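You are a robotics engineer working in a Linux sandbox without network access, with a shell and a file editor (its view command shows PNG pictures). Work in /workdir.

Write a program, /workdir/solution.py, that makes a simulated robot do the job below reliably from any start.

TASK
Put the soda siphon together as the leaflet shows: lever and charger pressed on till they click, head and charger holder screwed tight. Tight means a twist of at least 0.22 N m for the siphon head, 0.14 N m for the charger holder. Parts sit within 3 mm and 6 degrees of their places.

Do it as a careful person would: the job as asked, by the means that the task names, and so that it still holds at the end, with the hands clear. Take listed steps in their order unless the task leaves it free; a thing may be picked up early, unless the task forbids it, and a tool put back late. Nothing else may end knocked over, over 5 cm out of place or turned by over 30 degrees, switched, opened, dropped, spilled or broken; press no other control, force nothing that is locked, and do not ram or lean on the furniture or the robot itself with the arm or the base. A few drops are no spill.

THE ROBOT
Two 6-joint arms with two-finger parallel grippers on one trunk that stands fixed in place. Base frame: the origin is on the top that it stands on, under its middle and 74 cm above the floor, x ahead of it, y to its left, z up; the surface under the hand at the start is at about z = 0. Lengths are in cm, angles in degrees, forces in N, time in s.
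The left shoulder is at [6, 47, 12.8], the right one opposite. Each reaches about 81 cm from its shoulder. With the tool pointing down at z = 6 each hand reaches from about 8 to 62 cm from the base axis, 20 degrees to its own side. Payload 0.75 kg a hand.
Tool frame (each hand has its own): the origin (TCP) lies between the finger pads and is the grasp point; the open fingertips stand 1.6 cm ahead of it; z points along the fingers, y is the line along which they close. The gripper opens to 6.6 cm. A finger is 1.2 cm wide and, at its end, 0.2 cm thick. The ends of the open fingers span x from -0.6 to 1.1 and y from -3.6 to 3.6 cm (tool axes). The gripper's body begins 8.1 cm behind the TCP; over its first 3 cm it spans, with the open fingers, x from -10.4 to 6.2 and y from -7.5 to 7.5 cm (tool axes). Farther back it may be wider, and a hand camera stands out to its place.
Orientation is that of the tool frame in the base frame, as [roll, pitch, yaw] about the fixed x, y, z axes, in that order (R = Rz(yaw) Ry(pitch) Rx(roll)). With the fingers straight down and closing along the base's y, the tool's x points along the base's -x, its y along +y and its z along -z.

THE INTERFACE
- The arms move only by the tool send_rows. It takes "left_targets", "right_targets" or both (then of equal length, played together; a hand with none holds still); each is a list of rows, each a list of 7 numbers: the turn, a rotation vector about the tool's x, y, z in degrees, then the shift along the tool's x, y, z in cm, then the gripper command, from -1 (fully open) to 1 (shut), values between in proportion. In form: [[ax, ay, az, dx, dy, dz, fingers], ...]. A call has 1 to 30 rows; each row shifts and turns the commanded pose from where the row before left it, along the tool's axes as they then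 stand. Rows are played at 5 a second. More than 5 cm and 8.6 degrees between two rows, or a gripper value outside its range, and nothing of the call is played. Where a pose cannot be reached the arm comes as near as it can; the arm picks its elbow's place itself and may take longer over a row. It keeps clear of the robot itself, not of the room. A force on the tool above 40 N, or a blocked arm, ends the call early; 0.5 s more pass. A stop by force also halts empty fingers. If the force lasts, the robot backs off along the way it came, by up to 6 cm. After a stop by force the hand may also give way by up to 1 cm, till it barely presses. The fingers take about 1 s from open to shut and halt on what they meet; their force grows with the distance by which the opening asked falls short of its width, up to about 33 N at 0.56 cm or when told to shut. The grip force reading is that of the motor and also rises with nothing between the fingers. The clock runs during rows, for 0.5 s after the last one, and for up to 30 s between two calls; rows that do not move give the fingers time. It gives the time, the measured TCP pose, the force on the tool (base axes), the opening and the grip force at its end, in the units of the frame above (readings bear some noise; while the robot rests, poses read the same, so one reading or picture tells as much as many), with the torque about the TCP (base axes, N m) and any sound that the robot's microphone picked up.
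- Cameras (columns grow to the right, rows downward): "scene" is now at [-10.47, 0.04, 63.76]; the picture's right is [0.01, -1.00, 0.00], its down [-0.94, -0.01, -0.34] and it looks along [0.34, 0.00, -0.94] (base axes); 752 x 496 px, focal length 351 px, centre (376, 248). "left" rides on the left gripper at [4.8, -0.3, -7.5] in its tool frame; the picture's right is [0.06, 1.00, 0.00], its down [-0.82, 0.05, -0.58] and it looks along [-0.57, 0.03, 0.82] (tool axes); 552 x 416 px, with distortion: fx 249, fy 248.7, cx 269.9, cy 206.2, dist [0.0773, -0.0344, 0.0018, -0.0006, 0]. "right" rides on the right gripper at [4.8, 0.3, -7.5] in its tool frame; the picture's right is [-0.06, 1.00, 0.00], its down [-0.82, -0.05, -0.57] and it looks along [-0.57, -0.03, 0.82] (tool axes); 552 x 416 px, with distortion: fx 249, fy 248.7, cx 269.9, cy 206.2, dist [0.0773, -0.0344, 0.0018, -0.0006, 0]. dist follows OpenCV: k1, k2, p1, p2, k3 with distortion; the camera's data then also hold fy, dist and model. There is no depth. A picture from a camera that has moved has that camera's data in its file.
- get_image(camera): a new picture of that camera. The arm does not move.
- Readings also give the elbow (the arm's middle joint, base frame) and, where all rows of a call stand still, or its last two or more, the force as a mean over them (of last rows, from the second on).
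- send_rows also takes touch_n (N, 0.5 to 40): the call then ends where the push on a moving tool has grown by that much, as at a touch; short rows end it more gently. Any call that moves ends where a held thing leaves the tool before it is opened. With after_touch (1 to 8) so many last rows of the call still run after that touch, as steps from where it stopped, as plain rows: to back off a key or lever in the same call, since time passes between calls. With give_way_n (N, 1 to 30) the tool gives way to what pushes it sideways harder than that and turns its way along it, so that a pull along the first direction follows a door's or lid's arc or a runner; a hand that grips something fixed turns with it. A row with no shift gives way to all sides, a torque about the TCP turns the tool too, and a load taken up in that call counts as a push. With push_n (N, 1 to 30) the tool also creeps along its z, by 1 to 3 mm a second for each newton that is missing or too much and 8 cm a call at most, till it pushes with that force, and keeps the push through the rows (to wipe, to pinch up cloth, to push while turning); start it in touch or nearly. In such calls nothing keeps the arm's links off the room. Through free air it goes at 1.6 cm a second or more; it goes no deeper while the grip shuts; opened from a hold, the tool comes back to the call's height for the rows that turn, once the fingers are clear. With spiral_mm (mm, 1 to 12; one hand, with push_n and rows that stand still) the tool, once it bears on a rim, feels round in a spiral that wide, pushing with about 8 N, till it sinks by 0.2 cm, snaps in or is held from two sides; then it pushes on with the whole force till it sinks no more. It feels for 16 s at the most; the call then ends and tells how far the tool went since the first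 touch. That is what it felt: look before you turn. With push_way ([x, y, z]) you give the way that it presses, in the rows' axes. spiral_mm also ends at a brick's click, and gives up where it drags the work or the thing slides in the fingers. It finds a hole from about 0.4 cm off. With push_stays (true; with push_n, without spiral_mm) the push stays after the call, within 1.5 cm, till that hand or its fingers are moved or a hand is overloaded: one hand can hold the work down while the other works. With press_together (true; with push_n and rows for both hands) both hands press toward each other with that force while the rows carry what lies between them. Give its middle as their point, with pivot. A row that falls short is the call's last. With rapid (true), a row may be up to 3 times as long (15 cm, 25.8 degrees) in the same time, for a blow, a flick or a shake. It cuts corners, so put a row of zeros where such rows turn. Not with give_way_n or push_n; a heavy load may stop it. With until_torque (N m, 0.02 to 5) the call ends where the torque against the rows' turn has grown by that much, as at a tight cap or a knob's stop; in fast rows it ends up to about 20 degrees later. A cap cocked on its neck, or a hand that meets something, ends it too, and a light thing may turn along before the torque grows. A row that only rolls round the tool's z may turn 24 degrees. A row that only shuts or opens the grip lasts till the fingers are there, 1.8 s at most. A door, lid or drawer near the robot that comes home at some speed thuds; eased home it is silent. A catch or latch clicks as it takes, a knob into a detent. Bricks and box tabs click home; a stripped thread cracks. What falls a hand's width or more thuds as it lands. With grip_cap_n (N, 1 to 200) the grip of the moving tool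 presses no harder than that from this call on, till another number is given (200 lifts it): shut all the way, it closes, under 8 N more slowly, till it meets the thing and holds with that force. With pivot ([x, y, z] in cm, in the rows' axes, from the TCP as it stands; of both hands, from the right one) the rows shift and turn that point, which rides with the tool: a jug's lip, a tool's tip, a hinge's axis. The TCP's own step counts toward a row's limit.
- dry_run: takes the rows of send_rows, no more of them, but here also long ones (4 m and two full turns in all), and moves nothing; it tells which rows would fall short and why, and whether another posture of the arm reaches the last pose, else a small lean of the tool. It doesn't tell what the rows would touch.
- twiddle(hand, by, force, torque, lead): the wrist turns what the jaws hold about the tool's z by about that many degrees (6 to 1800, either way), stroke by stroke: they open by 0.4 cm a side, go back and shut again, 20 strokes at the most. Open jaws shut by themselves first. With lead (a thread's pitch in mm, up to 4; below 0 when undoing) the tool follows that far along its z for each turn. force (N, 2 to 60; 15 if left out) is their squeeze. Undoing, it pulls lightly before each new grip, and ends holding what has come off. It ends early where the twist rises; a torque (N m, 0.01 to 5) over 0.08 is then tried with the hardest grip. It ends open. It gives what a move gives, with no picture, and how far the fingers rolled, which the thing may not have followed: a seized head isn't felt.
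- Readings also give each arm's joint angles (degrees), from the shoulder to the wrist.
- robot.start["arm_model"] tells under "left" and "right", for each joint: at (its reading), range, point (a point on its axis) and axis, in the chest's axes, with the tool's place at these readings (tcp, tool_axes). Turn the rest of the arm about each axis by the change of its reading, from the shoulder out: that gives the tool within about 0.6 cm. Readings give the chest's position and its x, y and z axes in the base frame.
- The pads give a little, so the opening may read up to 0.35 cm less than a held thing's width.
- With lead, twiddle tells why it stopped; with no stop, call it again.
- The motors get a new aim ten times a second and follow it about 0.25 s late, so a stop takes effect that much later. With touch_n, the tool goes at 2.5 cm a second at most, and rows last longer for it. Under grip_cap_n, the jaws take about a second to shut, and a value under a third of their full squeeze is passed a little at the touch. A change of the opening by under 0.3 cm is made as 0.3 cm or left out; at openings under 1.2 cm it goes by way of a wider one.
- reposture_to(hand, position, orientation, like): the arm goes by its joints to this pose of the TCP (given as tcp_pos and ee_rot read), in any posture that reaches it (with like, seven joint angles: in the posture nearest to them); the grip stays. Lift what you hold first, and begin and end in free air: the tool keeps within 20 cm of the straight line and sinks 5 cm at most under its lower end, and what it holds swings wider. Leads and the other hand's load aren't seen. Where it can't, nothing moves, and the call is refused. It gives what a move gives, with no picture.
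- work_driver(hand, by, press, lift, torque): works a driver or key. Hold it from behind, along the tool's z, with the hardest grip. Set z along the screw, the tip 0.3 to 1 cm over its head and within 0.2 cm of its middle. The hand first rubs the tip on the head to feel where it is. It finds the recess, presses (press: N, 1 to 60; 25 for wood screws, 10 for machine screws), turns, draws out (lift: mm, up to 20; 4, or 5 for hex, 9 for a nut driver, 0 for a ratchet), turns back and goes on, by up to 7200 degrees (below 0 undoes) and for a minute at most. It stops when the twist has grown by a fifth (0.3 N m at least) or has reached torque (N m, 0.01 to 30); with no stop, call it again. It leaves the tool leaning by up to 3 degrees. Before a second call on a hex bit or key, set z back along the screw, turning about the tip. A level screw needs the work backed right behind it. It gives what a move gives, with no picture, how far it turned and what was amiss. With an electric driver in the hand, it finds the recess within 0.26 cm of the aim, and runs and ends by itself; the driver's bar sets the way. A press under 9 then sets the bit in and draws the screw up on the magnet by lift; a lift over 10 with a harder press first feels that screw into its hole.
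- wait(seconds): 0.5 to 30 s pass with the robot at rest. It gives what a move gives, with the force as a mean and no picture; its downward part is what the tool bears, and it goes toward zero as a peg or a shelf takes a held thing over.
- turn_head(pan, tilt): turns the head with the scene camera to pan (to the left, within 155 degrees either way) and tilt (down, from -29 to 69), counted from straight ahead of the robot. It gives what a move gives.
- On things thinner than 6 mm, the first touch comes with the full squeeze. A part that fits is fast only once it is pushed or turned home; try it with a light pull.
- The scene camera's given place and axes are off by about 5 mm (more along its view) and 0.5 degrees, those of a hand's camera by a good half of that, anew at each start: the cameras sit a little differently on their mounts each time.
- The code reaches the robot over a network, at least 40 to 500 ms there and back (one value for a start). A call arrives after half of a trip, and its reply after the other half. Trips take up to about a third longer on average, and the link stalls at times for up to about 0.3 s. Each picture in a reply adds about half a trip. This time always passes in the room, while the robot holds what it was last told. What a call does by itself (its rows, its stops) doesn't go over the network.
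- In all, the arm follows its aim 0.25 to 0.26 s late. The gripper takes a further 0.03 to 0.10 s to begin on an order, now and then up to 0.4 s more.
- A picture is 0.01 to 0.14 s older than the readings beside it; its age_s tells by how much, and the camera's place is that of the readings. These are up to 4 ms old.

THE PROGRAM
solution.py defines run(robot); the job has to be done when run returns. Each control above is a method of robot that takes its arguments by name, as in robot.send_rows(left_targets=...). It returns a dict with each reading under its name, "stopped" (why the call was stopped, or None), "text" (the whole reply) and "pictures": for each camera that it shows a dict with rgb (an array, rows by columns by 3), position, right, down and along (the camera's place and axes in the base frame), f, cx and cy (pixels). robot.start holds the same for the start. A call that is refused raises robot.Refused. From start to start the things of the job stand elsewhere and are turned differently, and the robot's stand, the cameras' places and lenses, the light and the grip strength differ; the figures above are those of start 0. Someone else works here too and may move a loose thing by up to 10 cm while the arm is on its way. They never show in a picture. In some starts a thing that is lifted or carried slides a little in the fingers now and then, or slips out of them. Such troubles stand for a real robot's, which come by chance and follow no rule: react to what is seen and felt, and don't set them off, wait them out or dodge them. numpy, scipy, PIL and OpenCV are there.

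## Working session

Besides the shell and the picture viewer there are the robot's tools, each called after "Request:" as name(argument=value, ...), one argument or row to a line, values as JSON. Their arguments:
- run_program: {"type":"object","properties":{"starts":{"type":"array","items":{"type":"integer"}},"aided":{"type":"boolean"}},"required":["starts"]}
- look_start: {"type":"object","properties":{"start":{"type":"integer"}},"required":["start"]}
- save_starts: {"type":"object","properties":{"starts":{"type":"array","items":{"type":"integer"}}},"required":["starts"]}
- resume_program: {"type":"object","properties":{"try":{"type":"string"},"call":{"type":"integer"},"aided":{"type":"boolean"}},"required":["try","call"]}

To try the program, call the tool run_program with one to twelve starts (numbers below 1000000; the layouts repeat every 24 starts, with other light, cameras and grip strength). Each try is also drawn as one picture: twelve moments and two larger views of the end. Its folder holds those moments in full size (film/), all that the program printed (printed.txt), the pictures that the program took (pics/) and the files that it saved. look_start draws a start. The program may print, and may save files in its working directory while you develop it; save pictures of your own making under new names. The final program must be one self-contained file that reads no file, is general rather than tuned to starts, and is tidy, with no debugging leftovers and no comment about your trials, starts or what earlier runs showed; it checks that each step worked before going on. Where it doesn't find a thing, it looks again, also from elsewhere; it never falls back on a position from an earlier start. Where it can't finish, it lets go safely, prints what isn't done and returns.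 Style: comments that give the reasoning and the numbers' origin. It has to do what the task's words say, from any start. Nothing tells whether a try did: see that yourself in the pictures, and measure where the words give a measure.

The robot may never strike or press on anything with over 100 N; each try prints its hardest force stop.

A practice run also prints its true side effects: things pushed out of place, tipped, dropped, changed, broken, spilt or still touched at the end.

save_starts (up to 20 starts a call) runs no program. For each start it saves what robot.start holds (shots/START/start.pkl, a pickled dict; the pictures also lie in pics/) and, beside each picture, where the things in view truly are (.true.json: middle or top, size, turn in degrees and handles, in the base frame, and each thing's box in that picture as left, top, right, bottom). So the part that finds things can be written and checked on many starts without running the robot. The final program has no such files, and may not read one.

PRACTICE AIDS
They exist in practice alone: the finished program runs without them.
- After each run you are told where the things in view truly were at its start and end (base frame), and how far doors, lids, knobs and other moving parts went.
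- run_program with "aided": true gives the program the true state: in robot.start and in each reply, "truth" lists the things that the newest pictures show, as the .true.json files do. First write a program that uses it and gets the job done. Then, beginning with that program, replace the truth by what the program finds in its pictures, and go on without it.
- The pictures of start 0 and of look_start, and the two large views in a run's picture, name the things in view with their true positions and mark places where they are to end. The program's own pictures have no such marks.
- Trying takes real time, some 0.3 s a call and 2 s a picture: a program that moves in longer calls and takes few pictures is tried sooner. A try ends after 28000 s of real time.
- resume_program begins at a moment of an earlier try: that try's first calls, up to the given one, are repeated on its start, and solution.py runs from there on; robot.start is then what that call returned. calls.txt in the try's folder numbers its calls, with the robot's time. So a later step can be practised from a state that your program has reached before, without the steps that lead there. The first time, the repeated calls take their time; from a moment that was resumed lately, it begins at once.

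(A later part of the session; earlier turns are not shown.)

```bash
cd /workdir && cat src/d_body.py src/e_arm.py
```

```text
# ---------------------------------------------------------------- room
# The arms are sets of balls (x, y, z, radius); everything else is boxes and cylinders.

def balls(a, b, count):
    return np.linspace(a, b, count)


def solid(low, high, round_=False, frame=np.eye(4)):
    low, high = np.array(low, float), np.array(high, float)
    return frame @ pose((low + high) / 2), (high - low) / 2, round_


def post(radius, z0, z1, x=0.0, y=0.0, frame=np.eye(4)):
    return solid((x - radius, y - radius, z0), (x + radius, y + radius, z1), True, frame)


# The robot's fixed parts, from pictures: the camera mast, and each arm's plate, column and rear box.
STAND = [post(5, -1, 4.6), post(3.9, 4, 11), post(1.9, 0, 60, frame=pose(10 * Z, rot(-17.3 * Y)))]
for y in (47, -47):
    STAND += [post(10.4, -1, 1.1, 6, y), post(7, 0, 9, 6, y), post(5.5, 8, 15.5, 6, y),
              solid((-14, y - 5.5, -1), (0, y + 5.5, 6.5))]

SOLIDS = {
    "bottle": [post(3.15, 0, 13.2), post(1.45, 13, 15.4)],
    "neck tube": [post(1.4, 0, 4.8)],
    "dip tube": [post(0.5, 0, 15.3), post(1.4, 13.7, 14)],
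    "gasket": [post(1.35, 0, 0.8)],
    "head": [post(2.05, 0, 4.6), post(0.55, 4, 5.5), post(1.15, 2.6, 4.7, SOCKET), solid((-0.55, -6, 1), (0.55, -2, 4))],
    "lever": [solid((-0.8, -0.8, 0), (0.8, 5.3, 1.7))],
    "charger": [post(0.9, 0, 6.5)],
    "holder": [post(1.35, 0, 7)],
    "block": [solid((-9.5, -3.5, 0), (9.5, 3.5, 3))],
    # The board with all that stands under it, and whatever it may hide from the camera behind it.
    "leaflet": [solid((-21.3, 0, -20), (21.3, 30.7, 0.4), frame=turn(60 * X)), solid((-34, 18, 0), (34, 50, 27))],
}

PAD_X, TIP = 0.3, 1.6   # the fingers' centre line, and their tips, in the tool's frame
HAND = np.r_[balls((-0.4, -6.3, -9.2, 2.1), (-0.4, 6.3, -9.2, 2.1), 7),      # rail
             balls((1.1, -6.3, -9.2, 2.1), (1.1, 6.3, -9.2, 2.1), 7),
             balls((3.4, 0, -8.8, 1.0), (5.1, 0, -8.4, 1.7), 2),             # hand camera
             balls((-1.6, 0, -12, 3.6), (-9.4, 0, -12, 3.7), 4),             # motor and bracket
             balls((0, 0, -15.5, 4.2), (0, 0, -20, 4.2), 3)]                 # wrist
FOREARM = balls((0, 0, 0, 3.8), (0, 0, 25, 3.8), 8)
UPPER_ARM = balls((0, 0, 7, 3.6), (0, 0, 30, 3.6), 7)


def finger_section(z):
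    """Half the width, and the thickness, of the wedge-shaped finger at this z of the tool's frame."""
    back = np.minimum(TIP - z, 7.6)
    return 0.52 + 0.27 * back, 0.2 + 0.36 * back


def finger_balls(opening):
    z = np.array([1.5, 1.1, 0.5, -0.3, -1.3, -2.6, -4.1, -5.8, -7.2])
    half, thick = finger_section(z)
    return np.concatenate([np.c_[PAD_X + edge * (half - thick / 2), side * (opening + thick) / 2, z, 0.56 * thick]
                           for side in (1, -1) for edge in (1, -1)])


def finger_shape(opening, side, spare):
    """One finger as the hand camera sees it, made larger by spare on all sides."""
    rings = []
    for z in (-8, -8, -5, TIP + spare, TIP + spare):
        half, thick = finger_section(z - (z < 0))
        rings.append(np.c_[oblong(2 * (half + spare), thick + 2 * spare) + (PAD_X, side * (opening + thick) / 2),
                           [z] * 4])
    rings[0], rings[-1] = rings[0] * 0 + rings[0].mean(0), rings[-1] * 0 + rings[-1].mean(0)
    return np.array(rings), "black"


def placed(name, T):
    return [(T @ frame, half, round_) for frame, half, round_ in SOLIDS[name]]


def distance(solids, points):
    """Signed distance from each point to the nearest solid."""
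    flat = points.reshape(-1, 3).astype(np.float32)
    best = np.full(len(flat), 99.0, np.float32)
    for frame, half, round_ in solids:
        frame, half = frame.astype(np.float32), half.astype(np.float32)
        x, y, z = abs(frame[:3, :3].T @ (flat - frame[:3, 3]).T)
        x, y = (np.hypot(x, y) - half[0], np.float32(-99)) if round_ else (x - half[0], y - half[1])
        z = z - half[2]
        outside = np.sqrt(np.maximum(x, 0) ** 2 + np.maximum(y, 0) ** 2 + np.maximum(z, 0) ** 2)
        best = np.minimum(best, outside + np.minimum(np.maximum(np.maximum(x, y), z), 0))
    return best.reshape(points.shape[:-1])


def blocked(solids, spheres, eye, points):
    """Which points are hidden from eye by these solids and balls."""
    rays = points - eye
    hidden = np.zeros(len(rays), bool)
    for frame, half, round_ in solids:
        half = half * ((0.85, 0.85, 1) if round_ else 1)
        start, way = (eye - frame[:3, 3]) @ frame[:3, :3], rays @ frame[:3, :3] + 1e-9
        a, b = (-half - start) / way, (half - start) / way
        enter, leave = np.minimum(a, b).max(1), np.maximum(a, b).min(1)
        hidden |= (enter < leave) & (leave > 0) & (enter < 1)
    centres, length = spheres[:, :3] - eye, norm(rays, axis=1)[:, None]
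    along = (rays / length) @ centres.T
    inside = (centres ** 2).sum(1) - along ** 2 < spheres[:, 3] ** 2
    return hidden | (inside & (along > 0) & (along < length - spheres[:, 3])).any(1)


def spread(points, count):
    """So many of the points, as far from each other as can be."""
    chosen, far = [], norm(points - points.mean(0), axis=1)
    for _ in range(count):
        chosen.append(points[far.argmax()])
        far = np.minimum(far if len(chosen) > 1 else np.inf, norm(points - chosen[-1], axis=1))
    return np.array(chosen)


HULL = {name: spread(shape.mid, 70 if name == "bottle" else 24) for name, shape in SHAPES.items()}


# ---------------------------------------------------------------- arms

OPEN = 6.6
PACE = np.array([0.2, 0.2, 0.15, 0.13, 0.13, 0.13])   # about how many rows a degree of each joint takes

# What makes an arm's true pose differ from its reading, and the spread of each: zero of the six joints, shift and
# turn of the camera on its mount, give of the joints under the arm's weight, shift and tilt of the shoulder.
ZERO, MOUNT, GIVE, FOOT = (slice(k, k + 6) for k in range(0, 24, 6))
SPREAD = np.r_[1, 0.5, 0.5, 3, 2, 3, [0.3] * 6, 0.01, 0.05, 0.1, 0.4, 0.4, 0.01, [0.2] * 3, 0.4, 0.4, 0.01]


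class Setback(Exception):
    """A step did not go as planned, and may be tried again."""


def eased(count):
    t = np.arange(1, count + 1) / count
    return t - 0.6 * np.sin(2 * np.pi * t) / (2 * np.pi)


def between(a, b, t):
    """Joint angles on the way from a to b. Where the wrist stretches, its two rolls share an axis and the arm
    could not tell them apart, so they stand still there."""
    fine = np.linspace(0, 1, 60)
    free = np.cumsum(abs(a[4] + fine * (b[4] - a[4])) > 12) + 1e-6 * fine
    roll = np.interp(t, fine, (free - free[0]) / (free[-1] - free[0]))
    return a + np.stack([t, t, t, roll, t, roll], -1) * (b - a)


def in_range(q):
    """Clear of the joints' limits, of the stretched elbow and of the stretched wrist."""
    inside = (q > LOW + (5, 5, 26, 8, 4, 6)) & (q < HIGH - (5, 4, 8, 8, 6, 6))
    return inside.all(-1) & (abs(q[..., 4]) > 18)


class Arm:
    """Joint angles are always as read; poses are always true, as far as the calibration knows."""

    def __init__(self, robot, hand):
        self.robot, self.hand, self.other = robot, hand, None
        self.errors = np.zeros(24)
        self.opening, self.load = OPEN, None     # load: name of the held part, and its pose in the tool's frame
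        self.read(robot.start)
        self.mount = inv(forward(self.q, hand)) @ given_pose(robot.start["pictures"][hand])
        self.slack = np.zeros(6)                 # where each joint stands in its friction's dead band, -1 to 1
        self.aim = self.q + self.lag(self.q, self.slack)
        self.random = np.random.default_rng(0)

    # ---- where it is

    def read(self, reply):
        axes = Rotation.from_euler("xyz", reply[self.hand + "_ee_rot"], degrees=True).as_matrix()
        self.q = refine(np.delete(reply[self.hand + "_joint angles"], 2),
                        pose(reply[self.hand + "_tcp_pos"], axes), self.hand)
        self.reply, self.width = reply, reply[self.hand + "_gripper_width"]

    def foot(self):
        place = pose(shoulder(self.hand))
        return nudge(place, self.errors[FOOT]) @ inv(place)

    def links(self, q):
        q = q + self.errors[ZERO]
        return self.foot() @ chain(q + self.errors[GIVE] * gravity(q, self.hand), self.hand)

    def camera(self, q):
        return self.links(q)[..., 6, :, :] @ nudge(self.mount, self.errors[MOUNT])

    @property
    def tool(self):
        return self.links(self.q)[6]

    def joints(self, T, bend=None):
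        q = backward(inv(self.foot()) @ T, self.hand, np.sign(self.q[4]) if bend is None else bend)
        return q - self.errors[GIVE] * gravity(q, self.hand) - self.errors[ZERO]

    def spheres(self, q=None):
        """The arm without its fingers, as balls in the base frame."""
        links = self.links(self.q if q is None else q)
        return np.concatenate([np.c_[apply(links[k], b[:, :3]), b[:, 3]]
                               for k, b in ((6, HAND), (2, FOREARM), (1, UPPER_ARM))])

    def finger_spheres(self):
        local = finger_balls(self.width)
        return np.c_[apply(self.tool, local[:, :3]), local[:, 3]][local[:, 3] > 0.3]

    def clearance(self, q, things, opening=None, load=(), near=(), floor=0.0):
        """Room around the arm at joint angles q (n, 6). The load, which is the held part unless given, is meant to
        come close to the things named in near; it and the fingers may do so with the table if that is named."""
        links = self.links(q)
        fingers = finger_balls(max(self.width, self.opening) if opening is None else opening)
        rigid = np.r_[fingers, HAND]
        centres = np.concatenate([apply(links[:, k], b[:, :3]) for k, b in ((6, rigid), (2, FOREARM), (1, UPPER_ARM))], 1)
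        radii = np.r_[rigid[:, 3], FOREARM[:, 3], UPPER_ARM[:, 3]]
        a, b, c = len(fingers), len(rigid), len(rigid) + len(FOREARM)
        low = 2.0 * ("table" in near)
        others = np.r_[self.other.spheres(), self.other.finger_spheres()]

        def apart(p, r, p2, r2):
            square = (p ** 2).sum(-1)[..., None] + (p2 ** 2).sum(-1)[..., None, :] - 2 * p @ np.swapaxes(p2, -1, -2)
            return (np.sqrt(np.maximum(square, 0)) - r2).min(-1) - r

        room = [distance([s for thing in things.items() for s in placed(*thing)], centres) - radii,
                centres[:, :c, 2] - floor + low * (np.arange(c) < a) - radii[:c],
                distance(STAND, centres[:, :c]) - radii[:c],
                apart(centres, radii, others[:, :3], others[:, 3]),
                apart(centres[:, :b], radii[:b], centres[:, c:], radii[c:]) + 0.5,
                apart(centres[:, a:b - 3], radii[a:b - 3], centres[:, b:c], radii[b:c]) + 2.5]
        load = self.load if load == () else load
        if load:
            points = apply(links[:, 6] @ load[1], HULL[load[0]])
            solids = STAND + [s for thing in things.items() if thing[0] not in near for s in placed(*thing)]
            room += [distance(solids, points) - 0.1, points[..., 2] - floor + low,
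                     apart(points, 0, others[:, :3], others[:, 3]), apart(points, 0, centres[:, c:], radii[c:])]
        return np.concatenate(room, 1).min(1)

    # ---- how it moves

    def lag(self, q, slack):
        """How far each joint's command must lie beyond q: its sag under the arm's weight, and its dead band,
        both measured by moving the joints to and fro."""
        load = gravity(q, self.hand)
        sag = (0, -0.33, 0, 0, -0.05, 0) - load * (0, 0.165, 0.1, 0.3, 0.3, 0)
        return sag + slack * ((0.14, 0.6, 0.47, 0.15, 0.2, 0.2) + abs(load) * (0, 0.09, 0, 0, 0, 0))

    def rows(self, aims, longest=(8.5, 4.9)):
        out = []
        for a, b in zip([self.aim] + list(aims), aims):
            for count in range(1, 30):
                T = forward(np.linspace(a, b, count + 1), self.hand)
                steps = inv(T[:-1]) @ T[1:]
                rows = np.c_[rotvec(steps[:, :3, :3]), steps[:, :3, 3], [1 - 2 * self.opening / OPEN] * count]
                if norm(rows[:, :3], axis=1).max() < longest[0] and norm(rows[:, 3:6], axis=1).max() < longest[1]:
                    break
            out += rows.tolist()
        return out

    def play(self, aims, **options):
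        """Send the arm through these commands. If it is stopped, where its command then lies can only be guessed."""
        rows = self.rows(aims)
        self.aim = aims[-1]
        for k in range(0, len(rows), 30):
            reply = self.robot.send_rows(**{self.hand + "_targets": rows[k:k + 30]}, **options)
            self.read(reply)
            self.other.read(reply)
            if reply["stopped"]:
                self.aim = self.q + self.lag(self.q, self.slack)
                break
        return reply

    def follow(self, path, hold=2, learn=0.6, **options):
        """Move through these joint angles, a row each, with the commands led by the joints' lag. The arm does not
        tell its command, so in free air a share (learn) of what it misses by is taken as an error in self.aim."""
        aims, last = [], self.q
        for q in path:
            self.slack, last = np.clip(self.slack + (q - last) / 0.08, -1, 1), q
            aims.append(q + self.lag(q, self.slack))
        reply = self.play(aims + aims[-1:] * hold, **options)
        if not reply["stopped"]:
            miss = last - self.q
            self.aim = self.aim - miss * np.where(abs(miss) > 1, 1, learn) * (learn > 0)
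        elif not options:
            raise Setback(f"the {self.hand} arm was stopped: {reply['stopped']}")
        return reply

    def line(self, a, b, count):
        """Joint angles along the straight line between two poses."""
        step, t = gap(a, b), eased(count)[:, None]
        return self.joints(pose(a[:3, 3] + t * step[:3], rot(t * step[3:]) @ a[:3, :3]))

    def slide(self, T, pace=1.2, **options):
        """Straight to the pose T, by about pace (cm) a row."""
        step = gap(self.tool, T)
        path = self.line(self.tool, T, int(max(norm(step[:3]) / pace, norm(step[3:]) / 5)) + 1)
        if not ((path > LOW) & (path < HIGH)).all() or abs(path[0] - self.q).max() > 25:
            raise Setback(f"the {self.hand} arm cannot reach along that line")
        return self.follow(path, **options)

    def settle(self, T, point=(0, 0, 0), within=0.05, tries=5):
        """Bring this point of the tool to where it is at pose T: to within (cm) sideways, thrice that in height."""
        for _ in range(tries):
            miss = apply(T, np.array(point, float)) - apply(self.tool, np.array(point, float))
            if norm(miss * (1, 1, 1 / 3)) < within and norm(gap(self.tool, T)[3:]) < 0.8:
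                break
            self.slide(T, hold=3)

    def route(self, goal, things, margin=2.0, **options):
        """Corners of a free way to the goal: the shortest through random postures, its legs checked as needed."""
        ends = np.array([self.q, goal])
        least = self.clearance(ends, things, **options)

        def free(a, b):
            q = between(a, b, np.linspace(0, 1, int(2.5 * norm((b - a) * PACE)) + 3))
            # Near its two ends the way may be as tight as the ends themselves.
            allowed = (least - 0.15 + 0.5 * np.maximum(norm((q[:, None] - ends) * PACE, axis=2) - 0.5, 0)).min(1)
            return (self.clearance(q, things, **options) > np.minimum(allowed, margin)).all()

        if free(*ends):
            return ends
        for wide in (0.5, 1.0, 1.6):
            nodes = ends[0] + self.random.random((300, 1)) * (ends[1] - ends[0])
            nodes += self.random.normal(size=(300, 6)) * (20, 18, 22, 25, 25, 50) * wide * self.random.random((300, 1))
            nodes = nodes[in_range(nodes)]
            nodes = np.r_[ends, nodes[self.clearance(nodes, things, **options) > margin + 0.5][:120]]
            cost, good = norm((nodes[:, None] - nodes) * PACE, axis=2) + 2, set()
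            for _ in range(250):
                before = dijkstra(cost, indices=1, return_predecessors=True)[1]
                if before[0] < 0:
                    break
                way = [0]
                while way[-1] != 1:
                    way.append(before[way[-1]])
                for i, j in zip(way, way[1:]):
                    if (i, j) not in good and not free(nodes[i], nodes[j]):
                        cost[i, j] = cost[j, i] = 0
                        break
                    good.add((i, j))
                else:
                    return nodes[way]
        raise Setback(f"the {self.hand} arm finds no free way")

    def travel(self, goal, things, **options):
        corners, path = self.route(goal, things, **options), []
        for a, b in zip(corners, corners[1:]):
            T = forward(between(a, b, np.linspace(0, 1, 21)), self.hand)
            steps = inv(T[:-1]) @ T[1:]
            count = 20 * max(norm(steps[:, :3, 3], axis=1).max() / 2.8, norm(rotvec(steps[:, :3, :3]), axis=1).max() / 5.3)
            path += [*between(a, b, eased(int(count) + 2)), b]
        self.follow(path, learn=1.0)

    def grip(self, opening, rows=4, **options):
        """Work the fingers. The commands go to the middle of the dead bands, so that the arm does not creep."""
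        self.opening, self.slack = opening, np.zeros(6)
        return self.play([self.q + self.lag(self.q, self.slack)] * rows, **options)
```

```bash
cd /workdir && cat src/f_view.py src/g_find.py
```

```text
# ---------------------------------------------------------------- pictures

def ramp(value, zero, one):
    return np.clip((value - zero) / (one - zero), 0, 1)


def sample(image, pixels):
    pixels = pixels.astype(np.float32)
    flat = pixels.reshape(-1, 2)
    flat = np.r_[flat, np.zeros((-len(flat) % 256, 2), np.float32)].reshape(-1, 256, 2)
    if not flat.size:
        return np.zeros(pixels.shape[:-1] + image.shape[2:], np.float32)
    out = cv2.remap(image, flat, None, cv2.INTER_LINEAR, borderMode=cv2.BORDER_REPLICATE)
    return out.reshape((-1,) + image.shape[2:])[:pixels.size // 2].reshape(pixels.shape[:-1] + image.shape[2:])


def given_pose(picture):
    axes = Rotation.from_matrix(np.array([picture["right"], picture["down"], picture["along"]]).T)
    return pose(picture["position"], axes.as_matrix())


class View:
    """A picture with its lens, its place (camera), and what of the robot was in the way when it was taken."""

    def __init__(self, picture, arms=(), arm=None):
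        self.rgb, self.given, self.arm = picture["rgb"], given_pose(picture), arm
        self.camera = self.given
        self.focal = np.array([picture["f"], picture.get("fy", picture["f"])])
        self.centre = np.array([picture["cx"], picture["cy"]]) - 0.5   # counted from the first pixel's middle
        self.lens = np.array(picture.get("dist", np.zeros(5)), float)
        self.tool = self.fingers = self.wood = None
        self.maps, self.held = {}, []   # held: shape and pose of a part in the fingers, which hides what is behind it
        if arm:
            # The camera's given place is a fresh reading of the arm.
            self.q = arm.q = refine(arm.q, self.camera @ inv(arm.mount), arm.hand)
            self.fingers = Shape(*(finger_shape(arm.width, side, 0.12) for side in (1, -1)), grain=9)
            self.locate()
        self.spheres = np.concatenate([np.zeros((0, 4))] + [a.spheres()[len(HAND) * (a is arm):] for a in arms]
                                      + [a.finger_spheres() for a in arms if a is not arm])

    def locate(self):
        self.tool, self.camera = self.arm.links(self.q)[6], self.arm.camera(self.q)

    @property
    def eye(self):
        return self.camera[:3, 3]

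    def project(self, points):
        local = (points - self.eye) @ self.camera[:3, :3]
        x, y = np.moveaxis(local[..., :2] / np.maximum(local[..., 2:], 0.01), -1, 0)
        k1, k2, p1, p2, k3 = self.lens
        rr = np.minimum(x * x + y * y, 2.6)  # the lens model holds only inside the picture
        radial = 1 + rr * (k1 + rr * (k2 + rr * k3))
        bent = [x * radial + 2 * p1 * x * y + p2 * (rr + 2 * x * x), y * radial + p1 * (rr + 2 * y * y) + 2 * p2 * x * y]
        return np.stack(bent, -1) * self.focal + self.centre

    def bearings(self, pixels):
        """Unit rays through these pixels, in the camera's axes."""
        flat = ((pixels - self.centre) / self.focal).reshape(-1, 1, 2)
        flat = cv2.undistortPointsIter(flat, np.eye(3), self.lens, None, None, (3, 30, 1e-9)).reshape(-1, 2)
        return unit(np.c_[flat, np.ones(len(flat))])

    def sees(self, points, things=()):
        """Which points are in the picture, and hidden neither by the robot nor by things (name, pose)."""
        pixels = self.project(points)
        seen = ((pixels > 3) & (pixels < np.array(self.rgb.shape[1::-1]) - 4)).all(1)
        seen &= (points - self.eye) @ self.camera[:3, 2] > 1
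        seen[seen] = ~blocked(STAND, self.spheres, self.eye, points[seen])
        screens = [(SHAPES[name], T) for name, T in things] + self.held + [(self.fingers, self.tool)] * bool(self.arm)
        for shape, T in screens:
            local, eye = apply(inv(T), points), apply(inv(T), self.eye)
            near = seen & (norm(np.cross(unit(local - eye), shape.centre - eye), axis=1) < shape.radius)
            if near.any():
                seen[near] = ~shape.hides(eye, local[near])
        return seen

    def table_colours(self):
        """Colours from the middle of the table, which is mostly bare wood."""
        points = np.mgrid[2:23, -32:33, 0:1].reshape(3, -1).T * 1.0
        return sample(self.rgb, self.project(points[self.sees(points)]))

    def paint(self, name):
        """How much each pixel looks like this paint (0 to 1). Colours are taken as log ratios to the bare wood,
        which cancels the camera's brightness and cast: a neutral surface has warm = -0.28 and yellow = -0.44."""
        if name not in self.maps:
            r, g, b = np.log((self.rgb + np.float32(8)) / (self.wood + 8).astype(np.float32)).transpose(2, 0, 1)
            light, warm, yellow = g, r - g, g - b
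            neutral = -warm - yellow
            self.maps[name] = {
                "black": lambda: np.maximum(ramp((r + g) / 2, -0.6, -1.25) * ramp(abs(warm), 0.9, 0.6),
                                            0.8 * self.paint("grey")),  # its sheen
                "red": lambda: ramp(warm, 0.25, 0.7),
                "teal": lambda: ramp(warm, -0.4, -0.9),
                "gold": lambda: ramp(yellow - 2 * warm, 0.12, 0.5) * ramp(yellow, -0.05, 0.15) * ramp(light, -1.2, -0.6),
                "white": lambda: ramp(neutral, 0.25, 0.6) * ramp(light, -0.5, 0.0) * ramp(warm, -0.9, -0.6),
                "paper": lambda: ramp(neutral, 0.2, 0.45) * ramp(light, -0.4, 0.0),
                "pale": lambda: ramp(neutral, 0.1, 0.45) * ramp(light, -1.0, -0.5),
                "grey": lambda: ramp(neutral, 0.35, 0.8) * ramp(light, 0.15, -0.15) * ramp(light, -1.5, -1.0)
                * ramp(warm, -0.9, -0.6),
                "birch": lambda: ramp(light - warm, 0.05, 0.3) * ramp(neutral, 0.5, 0.35) * ramp(yellow, 0.35, 0.2),
                "wood": lambda: ramp(abs(warm), 0.16, 0.08) * ramp(abs(yellow - 0.08), 0.3, 0.2) * ramp(light, -0.9, -0.6),
            }[name]().astype(np.float32)
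        return self.maps[name]

    def outline(self, shape, T, things=()):
        """The shape's visible edges at pose T: points, pixels, outward normals, lengths in pixels, and paints."""
        mid, run, out, inner, outer = shape.outline(apply(inv(T), self.eye))
        flip = inner == "any"
        paints, out = np.where(flip, outer, inner), np.where(flip[:, None], -out, out)
        points = apply(T, mid)
        keep = (paints != "") & (paints != "any")
        keep[keep] = self.sees(points[keep], things)
        points, pixels = points[keep], self.project(points[keep])
        along = self.project(points + 0.1 * run[keep] @ T[:3, :3].T) - pixels
        normals = unit(along[:, ::-1] * (1, -1))
        normals *= np.sign((normals * (self.project(points + 0.02 * out[keep] @ T[:3, :3].T) - pixels)).sum(1))[:, None]
        return points, pixels, normals, np.minimum(10 * norm(along, axis=1), 6), paints[keep]

    def contrast(self, pixels, normals, paints, depth=1.5):
        """How much more of its paint lies just inside each edge than just outside (pixels: edges, ..., 2)."""
        out = np.zeros(pixels.shape[:-1])
        step = depth * normals.reshape((-1,) + (1,) * (pixels.ndim - 2) + (2,))
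        for name in set(paints):
            k, image = paints == name, self.paint(name)
            out[k] = sample(image, pixels[k] - step[k]) - sample(image, pixels[k] + step[k])
        return out

    def edges(self, pixels, normals, paints, reach):
        """Along each normal: how far off the likeliest true edge is, in pixels, and how sure that is (0 to 1)."""
        offsets = np.arange(-np.ceil(reach) - 1, np.ceil(reach) + 1.1, 0.5)
        line = pixels[:, None] + offsets[:, None] * normals[:, None]
        if "smooth" not in self.maps:
            self.maps["smooth"] = cv2.GaussianBlur(self.rgb.astype(np.float32), (0, 0), 0.6)
        colours = sample(self.maps["smooth"], line)
        slope = norm(colours[:, 2:] - colours[:, :-2], axis=2)
        before, here, after, offsets = slope[:, :-2], slope[:, 1:-1], slope[:, 2:], offsets[2:-2]
        sure = ramp(self.contrast(line[:, 2:-2], normals, paints), 0.03, 0.4) * ramp(here, 2, 9)
        merit = sure * np.sqrt(here) * (here >= before) * (here > after) * np.exp(-(offsets / reach) ** 2)
        i, k = np.arange(len(pixels)), merit.argmax(1)
        bulge = (before - after)[i, k] / np.minimum((before - 2 * here + after)[i, k], -1e-6)
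        return offsets[k] + 0.25 * np.clip(bulge, -1, 1), sure[i, k] * (merit[i, k] > 0)


TRIALS = np.r_[np.zeros((1, 6)), np.random.default_rng(0).normal(size=(1500, 6))]


def fit(shape, start, views, spread_, things=(), frame=None):
    """The pose near start at which the shape's edges lie on those in the pictures, and the share that does.
    spread_ is how far it may have shifted and turned, along and about the axes of frame."""
    frame = pose(start[:3, 3]) if frame is None else frame
    pivot, axes, spread_ = frame[:3, 3], frame[:3, :3], np.array(spread_, float)
    x, found, total = np.zeros(6), 0.0, 0.0

    def moved():
        return frame @ pose(x[:3], rot(x[3:])) @ inv(frame) @ start

    def outlines():
        """Each view's edges, and how their pixels move with x."""
        for view in views:
            points, pixels, normals, length, paints = view.outline(shape, moved(), things)
            if len(points) > 3:
                slope = np.stack([view.project(points + 0.01 * a) - pixels for a in np.eye(3)], -1) * 100
                lever = (points - pivot - axes @ x[:3])[:, None]
                flow = np.concatenate([slope @ axes, np.radians(np.cross(lever, slope) @ axes)], -1)
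                yield view, pixels, normals, length, paints, flow

    for scale in (1, 0.3):  # first by trial, since the nearest edge need not be the right one
        steps = (scale * spread_ * TRIALS).astype(np.float32)
        merit = -0.5 * (((x + steps) / spread_) ** 2).sum(1)
        for view, pixels, normals, length, paints, flow in outlines():
            k = slice(None, None, len(pixels) // 50 + 1)
            tried = pixels[k, None] + steps @ flow[k].transpose(0, 2, 1)
            merit += 0.6 * k.step * length[k] @ view.contrast(tried, normals[k], paints[k], 1 + scale)
        x = x + steps[merit.argmax()]
    for span in (4, 2.5, 1.5, 1.5):
        H, pull, found, total = np.diag(spread_ ** -2), -x / spread_ ** 2, 0.0, 0.0
        for view, pixels, normals, length, paints, flow in outlines():
            off, sure = view.edges(pixels, normals, paints, span)
            J = np.einsum("ni,nij->nj", normals, flow)
            weight = length * sure / (1 + (2 * off / span) ** 2) / span ** 2
            H += J.T @ (J * weight[:, None])
            pull += J.T @ (weight * off)
            found += (length * sure * ramp(abs(off), 1.6, 0.6)).sum()
            total += length.sum()
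        x = x + np.linalg.solve(H, pull)
    return moved(), found / (total + 15)


def on_leaflet(across, up):
    return np.array([(x, 0.5 * s, 0.866 * s) for x in across for s in up])


def find_leaflet(view):
    """The leaflet's pose: the one that covers the most paper and has bare wood before it and on both sides."""
    zones = [(on_leaflet(np.linspace(-20, 20, 9), (1, 4, 9, 16)), 2), (on_leaflet((-22.5, -24), (0, 3, 6, 9)), -1),
             (on_leaflet((22.5, 24), (0, 3, 6, 9)), -1), (on_leaflet(np.linspace(-21, 21, 12), (-1, -2)) * (1, 2, 0), -1)]
    paper = cv2.blur(view.paint("paper") - view.paint("wood"), (5, 5))

    def merit(grid):
        T, total = pose(grid * (1, 1, 0), spin(Z, grid[:, 2])), 0
        for points, weight in zones:
            pixels = view.project(apply(T, points))
            total += weight * (sample(paper, pixels) * ((pixels > 0) & (pixels < paper.shape[::-1])).all(-1)).mean(1)
        return total

    grid = np.mgrid[-40:51:2, -40:41:2, -180:180:6].reshape(3, -1).T * 1.0
    grid = grid[(spin(Z, grid[:, 2])[:, :2, 1] * grid[:, :2]).sum(1) > 4]  # it faces the robot
    for step in (0.7, 0.25):
        grid = grid[merit(grid).argmax()] + np.mgrid[-4:5, -4:5, -4:5].reshape(3, -1).T * (step, step, 2.5 * step)
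    x, y, yaw = grid[merit(grid).argmax()]
    return fit(SHAPES["leaflet"], pose((x, y, 0), rot(yaw * Z)), [view], (1, 1, 0.01, 0.1, 0.1, 2))


# ---------------------------------------------------------------- finding parts

def ring(radius, z, x=0.0):
    return [(x + a, b, z) for a, b in hoop(radius, 4)]


def rod(a, b, count=4):
    return list(np.linspace(a, b, count))


# Points of each part that show the same paint from whichever side it is seen.
MARKS = {
    "bottle": {"teal": ring(1.5, 3) + ring(1.5, 7) + ring(2, 12)},
    "block": {"birch": [(x, y, 3) for x in (-8.5, -3, 3, 8.5) for y in (-2.6, 2.6)]},
    "dip tube": {"grey": ring(0.8, 13.9), "pale": rod((0, 0, 5), (0, 0, 11))},
    "head": {"gold": ring(0.75, 4.6, SOCKET), "white": ring(1, 4.5), "black": [(0, -3, 3.45), (0, -4.2, 3.3), (0, -5, 2.1)]},
    "holder": {"black": ring(0.8, 0.8) + ring(0.8, 3.5) + ring(0.8, 6.2)},
    "charger": {"gold": rod((0, 0, 0.4), (0, 0, 1.5), 2) + ring(0.5, 3) + ring(0.5, 5.8)},
    "lever": {"black": ring(0.5, 0.8) + rod((0.4, 1.5, 1.35), (0.4, 4.8, 0.4), 3) + rod((-0.4, 1.5, 1.35), (-0.4, 4.8, 0.4), 3)},
    "neck tube": {"white": ring(1.1, 4.8), "pale": ring(0.6, 0.8) + ring(0.6, 2.5)},
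    "gasket": {"red": ring(1, 0.6)},
}
ROUND = ("bottle", "neck tube", "dip tube", "gasket", "charger", "holder")


def resting(name, *turned):
    """The part's pose when it lies on the table, so turned, with its middle over the origin."""
    R = rot(turned or (0, 0, 0))
    return pose(-(R @ SHAPES[name].centre) * (1, 1, 0) - (SHAPES[name].quads @ R[2]).min() * Z, R)


# How each part may lie: first as it is laid out, then as it may end up after a fall.
RESTS = {name: [resting(name)] for name in MARKS}
RESTS["dip tube"] = [pose(0.6 * Z), resting("dip tube", 0, 85.8, 0)]
RESTS["neck tube"] += [resting("neck tube", 0, 85.3, 0), resting("neck tube", 0, 180, 0)]
RESTS["charger"] = [resting("charger", 0, 90, 0)]
RESTS["holder"] = [resting("holder", 0, 90, 0), resting("holder"), resting("holder", 0, 180, 0)]


GRID = np.mgrid[-30:46:0.6, -54:54:0.6, 0:1].transpose(1, 2, 3, 0)[:, :, 0]


def agreement(views, paint, height):
    """A map of the table: the mean amount of this paint at this height, over the views that see the spot."""
    points, total, count = GRID.reshape(-1, 3) + height * Z, 0, 0.3
    for view in views:
        if round(height) not in view.maps:
            view.maps[round(height)] = view.sees(points)
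        seen = view.maps[round(height)]
        total, count = total + seen * sample(view.paint(paint), view.project(points)), count + seen
    return (total / count).reshape(GRID.shape[:2])


def search(name, rest, views, things):
    """Likely poses of the part on the table: where the views agree on its paint, then where on all its marks."""
    marks = [(paint, apply(rest, np.array(points, float)), 1 / len(MARKS[name])) for paint, points in MARKS[name].items()]
    paint, anchor = marks[0][0], marks[0][1].mean(0)
    around = np.c_[hoop(1.3, 12).clip(-1, 1) * (np.ptp(apply(rest, HULL[name]), axis=0)[:2] / 2 + 1), [anchor[2]] * 12]
    marks.append((paint, around, -1))
    grid = GRID + anchor[2] * Z
    taken = distance(STAND + [s for thing in things.items() if thing[0] not in (name, "block") for s in placed(*thing)], grid)
    votes, size = agreement(views, paint, anchor[2]), 3 if name in ("block", "bottle") else 1
    votes = cv2.GaussianBlur(votes, (0, 0), size) - cv2.GaussianBlur(votes, (0, 0), 4 * size)
    votes *= ramp(cv2.GaussianBlur(agreement(views, "wood", 0), (0, 0), 9), 0.15, 0.4) * (taken > 0.9)
    peaks = np.argwhere((votes == cv2.dilate(votes, np.ones((7, 7)))) & (votes > 0.05))
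    turns = np.arange(0, 360, 360 if name in ROUND and abs(rest[2, 2]) > 0.9 else 10)
    shifts = np.mgrid[-1:1:13j, -1:1:13j, 0:1].reshape(3, -1).T * np.clip(np.ptp(marks[0][1][:, :2]) / 2, 1.2, 4)
    found = []
    for peak in peaks[np.argsort(-votes[tuple(peaks.T)])][:10]:
        spot = grid[tuple(peak)]
        T = pose((spot + shifts)[:, None], spin(Z, turns * 1.0)) @ pose(-anchor)
        near = [view for view in views if view.sees(spot[None])[0]]
        merit = sum(weight * sample(view.paint(paint), view.project(apply(T, points))).mean(-1)
                    for view in near for paint, points, weight in marks) / (len(near) + 0.3)
        if near:
            # The marks hardly tell a part's two ends apart, so the best of the opposite turns is tried too.
            first = merit.max(0).argmax()
            for k in {first, np.where(abs(wrap(turns - turns[first])) > 120, merit.max(0), -1).argmax()}:
                found.append((merit[:, k].max(), T[merit[:, k].argmax(), k] @ rest))
    return [T for merit, T in sorted(found, key=lambda pair: -pair[0])[:5] if merit > 0.2]


def ribs_first(T, views):
    """Whether the holder's ribs are at the end where pose T has its opening. They run on past its middle, so the
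    stripes there are those of the ribbed end."""
    around, z = np.meshgrid(np.radians(np.arange(0, 360, 7.5)), np.r_[1.7:2.4:6j, 3.2:3.8:6j, 4.6:5.3:6j])
    normals = np.stack([np.cos(around), np.sin(around), 0 * z], -1)
    points, unlike = apply(T, 1.33 * normals + z[..., None] * Z), np.zeros(2)
    for view in views:
        facing = (normals @ T[:3, :3].T * unit(view.eye - points)).sum(-1) > 0.6
        seen = (facing & view.sees(points.reshape(-1, 3)).reshape(z.shape)).all(0)
        grey = np.log(sample(view.rgb, view.project(points)).mean(-1) + 10).reshape(3, 6, -1).mean(1)
        stripes = np.roll(grey, 1, 1) - np.roll(grey, -1, 1)
        unlike += (abs(stripes[::2] - stripes[1]) * seen).sum(1) / norm(view.eye - T[:3, 3]) ** 2
    return unlike[0] < unlike[1]


def on_table(name, T, views, things, shift=0.5):
    """Fit a part that stands or lies on the table."""
    middle = apply(T, SHAPES[name].centre)
    spins = name not in ROUND or abs(T[2, 2]) < 0.9
    views = sorted((view for view in views if view.sees(apply(T, HULL[name])).mean() > 0.3),
                   key=lambda view: norm(view.eye - middle))[:6]
    others = [thing for thing in things.items() if thing[0] != name]
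    return fit(SHAPES[name], T, views, (shift, shift, 0.1, 0.01, 0.01, 6 if spins else 0.01), others, pose(middle))


def find(name, views, things):
    best = None, 0.0
    for rest in RESTS[name]:
        for T in search(name, rest, views, things):
            T, share = on_table(name, T, views, things)
            if share > best[1] and distance(STAND, apply(T, HULL[name])).min() > -0.5:
                best = T, share
        if best[1] > 0.45:
            break
    if name == "holder" and best[1] and abs(best[0][2, 2]) < 0.5 and ribs_first(best[0], views):
        best = on_table(name, best[0] @ pose(7 * Z, rot(180 * X)), views, things, 0.2)
    return best
```

```bash
cd /workdir && cat src/h_calib.py src/i_grasp.py src/j_cell.py
```

```text
# ---------------------------------------------------------------- calibration

def features(view):
    """Corner-like spots of the picture, away from the fingers: their rays and their (root) SIFT descriptions."""
    grey = cv2.cvtColor(view.rgb, cv2.COLOR_RGB2GRAY)
    spots, looks = cv2.SIFT_create(2000, contrastThreshold=0.012, enable_precise_upscale=True).detectAndCompute(grey, None)
    rays = view.bearings(np.array([spot.pt for spot in spots]))
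    keep = np.ones(len(rays), bool)
    if view.arm:
        local = inv(view.tool) @ view.camera
        keep = ~view.fingers.hides(local[:3, 3], apply(local, 40 * rays))
    return rays[keep], np.sqrt(looks / (looks.sum(1, keepdims=True) + 1e-6))[keep]


class Calibration:
    """Finds the errors of both arms and of the head's camera from the pictures alone. The two rays to one spot in
    two pictures must meet, and the parts must stand on the table. x holds the errors, then the parts' steps."""

    def __init__(self, arms, views):
        self.arms, self.views, self.outlines = arms, views, []
        found, pairs = [features(view) for view in views], []
        for i, (rays, looks) in enumerate(found):
            for j, (rays2, looks2) in enumerate(found[:i]):
                if norm(views[i].eye - views[j].eye) > 4:
                    alike = looks @ looks2.T
                    k, best = np.arange(len(alike)), alike.argmax(1)
                    mutual, first = alike.argmax(0)[best] == k, alike[k, best]
                    alike[k, best] = 0
                    good = mutual & (1 - first < 0.6 * (1 - alike.max(1)))
                    pairs.append((np.full(good.sum(), i), np.full(good.sum(), j), rays[good], rays2[best[good]]))
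        self.pairs = list(map(np.concatenate, zip(*pairs)))
        self.stiffness = np.r_[SPREAD, SPREAD, [0.6] * 6, [2, 2, 9] * len(MARKS)] ** -2.0
        self.x = 0 * self.stiffness
        self.solve((30, 20, 10, 5, 3, 2, 1, 0.7, 0.5, 0.5, 0.5))

    def place(self, x):
        """Put the cameras where x has them."""
        self.arms[0].errors, self.arms[1].errors, self.head = x[:24], x[24:48], x[48:54]
        for arm in self.arms:
            own = [view for view in self.views if view.arm is arm]
            for view, camera in zip(own, arm.camera(np.array([view.q for view in own]))):
                view.camera = camera
        for view in self.views:
            view.camera = view.camera if view.arm else nudge(view.given, self.head)

    def misses(self, x):
        """In pixels: of the pairs of rays, then of the parts' edges."""
        self.place(x)
        cameras, (i, j, a, b) = np.array([view.camera for view in self.views]), self.pairs
        u, w = np.einsum("nij,nj->ni", cameras[i, :3, :3], a), np.einsum("nij,nj->ni", cameras[j, :3, :3], b)
        base = cameras[i, :3, 3] - cameras[j, :3, 3]
        across = np.cross(base, u)
        out = [250 * (across * w).sum(1) / np.hypot(norm(across, axis=1), norm(np.cross(base, w), axis=1))]
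        for view, k, points, pivot, pixels, normals in self.outlines:
            dx, dy, yaw = x[54:].reshape(-1, 3)[k]
            moved = points + (dx, dy, 0) + np.radians(yaw) * np.cross(Z, points - pivot)
            out.append(((view.project(moved) - pixels) * normals).sum(1))
        return np.concatenate(out)

    def solve(self, widths):
        for pixels in widths:  # false matches drop out as this shrinks
            miss = self.misses(self.x)
            J = np.array([(self.misses(self.x + 1e-4 * d) - miss) / 1e-4 for d in np.eye(len(self.x))]).T
            weight = 0.3 / (pixels * (1 + (miss / pixels / 1.5) ** 2)) ** 2
            self.x = self.x - np.linalg.solve(J.T @ (J * weight[:, None]) + np.diag(self.stiffness),
                                              J.T @ (weight * miss) + self.stiffness * self.x)
        self.place(self.x)
        for view in self.views:
            if view.arm:
                view.locate()

    def ground(self, things):
        """Add the outlines of these parts; each is first slid to where it fits best in its own picture."""
        self.outlines, self.x[54:] = [], 0
        shifts = np.mgrid[-8:9, -8:9].reshape(2, -1).T
        for k, name in enumerate(MARKS):
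            for view in self.views if name in things else ():
                points, pixels, normals, length, paints = view.outline(
                    SHAPES[name], things[name], [thing for thing in things.items() if thing[0] != name])
                if length.sum() > 40:
                    pixels = pixels + shifts[(length @ view.contrast(pixels[:, None] + shifts, normals, paints)).argmax()]
                    off, sure = view.edges(pixels, normals, paints, 1.5)
                    keep = np.nonzero(sure > 0.6)[0]
                    if len(keep) > 0.45 * len(sure):
                        keep = keep[::len(keep) // 16 + 1]
                        drop = RESTS[name][0][2, 3] - things[name][2, 3]
                        self.outlines.append((view, k, points[keep] + drop * Z, things[name][:3, 3],
                                              (pixels + off[:, None] * normals)[keep], normals[keep]))
        self.solve((6, 3, 1.5, 0.8, 0.5, 0.5))


# ---------------------------------------------------------------- grasps

# Where the pads take each part (in its frame), how far the tips reach past that point, the lowest they may go, the
# width there, and the squeeze (N). The tubes and the gasket are light and may give, so they are held gently.
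Grip = namedtuple("Grip", "point depth floor width force")
GRIPS = {
    "bottle": Grip((0, 0, 14.5), 0.7, 13.6, 2.82, 200),
    "neck tube": Grip((0, 0, 4.7), 0.5, 0, 2.8, 12),
    "dip tube": Grip((0, 0, 14.7), 0.8, 13.95, 0.96, 20),
    "gasket": Grip((0, 0, 0.45), 0.5, 0, 2.68, 8),
    "head": Grip((-0.14, 0.14, 2.2), 0.4, 0, 4.1, 200),   # a little away from both the socket and the spout
    "lever": Grip((0, 0, 0.8), 0.8, 0, 1.57, 200),
    "charger": Grip((0, 0, 4.2), 0.8, 0, 1.76, 200),
    "holder": Grip((0, 0, 4.6), 0.9, 0, 2.68, 200),
}
BACK = 5.5   # from this far back along the fingers, the hand camera has a good view of what is to be taken


def spins(T, step=15):
    return T @ pose(R=spin(Z, np.arange(0.0, 360, step)))


def grasps(name, T):
    """Tool poses that take the part at T with the fingers closing level, at all tilts."""
    grip, upright = GRIPS[name], abs(T[2, 2]) > 0.7
    way = {"head": (-1, 1, 0), "lever": Y}.get(name, Z)
    ways = np.arange(0, 360, 15) if name in ROUND and upright else heading(T[:3, :3] @ way) + np.array([0, 180])
    azimuth, tilt = np.reshape(np.meshgrid(ways, np.arange(-60, 61, 7.5)), (2, -1))
    point, floor = apply(T, np.array(grip.point)), T[2, 3] + grip.floor if T[2, 2] > 0.7 else 0
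    room = point[2] - floor - 0.13 - 0.5 * abs(np.sin(np.radians(tilt)))   # a tilted tip dips its corner
    depth = np.minimum(grip.depth, room / np.cos(np.radians(tilt)))
    tools = pose(point, aimed(azimuth, tilt)) @ pose((depth - TIP)[:, None] * Z - PAD_X * X)
    return tools[depth > 0.08]


def tilt_of(tools):
    """Positive with the camera underneath."""
    return np.degrees(np.arctan2(-tools[..., 2, 0], -tools[..., 2, 2]))


def postures(arm, ways, things, least=0.35, **options):
    """For each way (a few tool poses on a straight line): the joint angles at its start and a cost, which is
    infinite unless all of it is in reach and free. Cheap means: much room, and the joints far from their ends."""
    starts, costs = np.zeros((len(ways), 6)), np.full(len(ways), np.inf)
    for bend in (1, -1):
        q = arm.joints(ways, bend)
        k = np.nonzero(in_range(q).all(1) & (np.ptp(q, axis=1).max(1) < 60))[0]
        if len(k):
            q = q[k]
            room = arm.clearance(q.reshape(-1, 6), things, **options).reshape(len(k), -1).min(1)
            cost = 1 / np.clip(room, 0.05, 3) + (ramp(q[..., 2], 55, 28) + 2 * ramp(abs(q[..., 4]), 45, 18) + ramp(q[..., 4], 105, 120)
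                                                 + abs(q[..., 3]) / 150 + ramp(abs(q[..., 5]), 120, 170)).max(1) + 0.5 * (bend < 0)
            better = (room > least) & (cost < costs[k])
            starts[k[better]], costs[k[better]] = q[better, 0], cost[better]
    return starts, costs


def from_behind(tools, back=BACK):
    return tools[:, None] @ pose(np.outer((-back, -back / 2, 0), Z))


def from_above(tools, high, low=0.0):
    return pose(np.outer((high, (high + low) / 2, low), Z)) @ tools[:, None]


def without(things, *names):
    return {name: T for name, T in things.items() if name not in names}


# ---------------------------------------------------------------- the workplace

# Where the left hand looks from at the start (the right one mirrors it): x, y, z, azimuth, tilt, roll. The poses turn
# every joint, for the calibration, and their pictures cover the table on that side.
SURVEY = ((17, 9, 23, 60, 0, 0), (-6, 24, 23, 0, 0, 0), (8, 24, 25, -15, 35, 0), (12, 28, 24, 0, 0, 0),
          (19, 9, 23, -40, 0, 0), (15, 15, 24, -110, 30, -60), (-6, 20, 23, -90, 0, 0), (9, 20, 24, -135, 0, 0),
          (0, 24, 25, -110, 40, 120), (16, 13, 26, -60, 45, 180), (22, 30, 24, 175, 0, 0), (22, 26, 24, -90, 0, 0))
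TALLEST = 16.5   # of the loose parts: the dip tube in its block


SURE = 0.3       # a part counts as seen when this share of its outline lies on edges; the right pose gives 0.5 to 0.9


class Cell:
    """The two arms, the cameras, and what is known of the things on the table."""

    def __init__(self, robot):
        self.robot = robot
        self.arms = left, right = Arm(robot, "left"), Arm(robot, "right")
        left.other, right.other = right, left
        self.things, self.wood, self.head_error = {}, {}, np.zeros(6)
        self.fitted = []   # the parts that are on the bottle

    def look(self, arm=None):
        """A new view from this arm's camera, or from the head's."""
        camera = arm.hand if arm else "scene"
        view = View(self.robot.get_image(camera=camera)["pictures"][camera], self.arms, arm)
        view.wood = self.wood.get(camera)
        view.camera = view.camera if arm else nudge(view.given, self.head_error)
        return view

    def park(self, arm, **options):
        side = SIDE[arm.hand]
        q = arm.joints(pose((27, 44 * side, 29), aimed(-20 * side, 0)), 1)
        if abs(q - arm.q).max() > 3:
            arm.travel(q, self.things, **options)

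    def tour(self, arm):
        side, views = SIDE[arm.hand], []
        for x, y, z, azimuth, tilt, roll in SURVEY:
            q = arm.joints(pose((x, side * y, z), aimed(side * azimuth, tilt, side * roll)), 1)
            if in_range(q) and arm.clearance(q[None], self.things, floor=TALLEST)[0] > 2:
                arm.travel(q, self.things, floor=TALLEST)
                views.append(self.look(arm))
        self.park(arm, floor=TALLEST)
        return views

    def survey(self):
        self.robot.turn_head(pan=0, tilt=69)
        scene = self.look()
        scene.wood = self.wood["scene"] = np.median(scene.table_colours(), 0)
        self.things["leaflet"], share = find_leaflet(scene)
        self.park(self.arms[1], floor=TALLEST)
        views = []
        for arm in self.arms:
            own = self.tour(arm)
            self.wood[arm.hand] = np.median(np.concatenate([view.table_colours() for view in own]), 0)
            for view in own:
                view.wood = self.wood[arm.hand]
            views += own
        views.append(self.look())
        calibration = Calibration(self.arms, views)
        for name in MARKS:
            self.relocate(name, views)
        calibration.ground(self.things)
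        self.head_error = calibration.head
        self.things["leaflet"], share = find_leaflet(views[-1])
        for name in MARKS:
            if not self.confirm(name, views):
                self.relocate(name, views)
        self.wooden = cv2.blur(agreement(views, "wood", 0), (9, 9))

    def update(self, name, T):
        """Take note of a part's pose. The bottle and the parts on it move as one."""
        if name in self.things and name in self.fitted + ["bottle"]:
            step = T @ inv(self.things[name])
            self.things.update({part: step @ self.things[part] for part in self.fitted + ["bottle"]})
        self.things[name] = T

    def confirm(self, name, views, shift=0.4):
        """Whether the part is seen about where it is thought to be; if so, its pose is made more exact."""
        T, share = on_table(name, self.things[name], views, self.things, shift) if name in self.things else (None, 0)
        note("confirm", name, share, T is not None and gap(self.things[name], T))
        if share > SURE:
            self.update(name, T)
        return share > SURE

    def relocate(self, name, views):
        T, share = find(name, views, self.things)
        note("find", name, share, T is not None and T[:3, 3])
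        if share > SURE:
            self.update(name, T)
        return share > SURE
```

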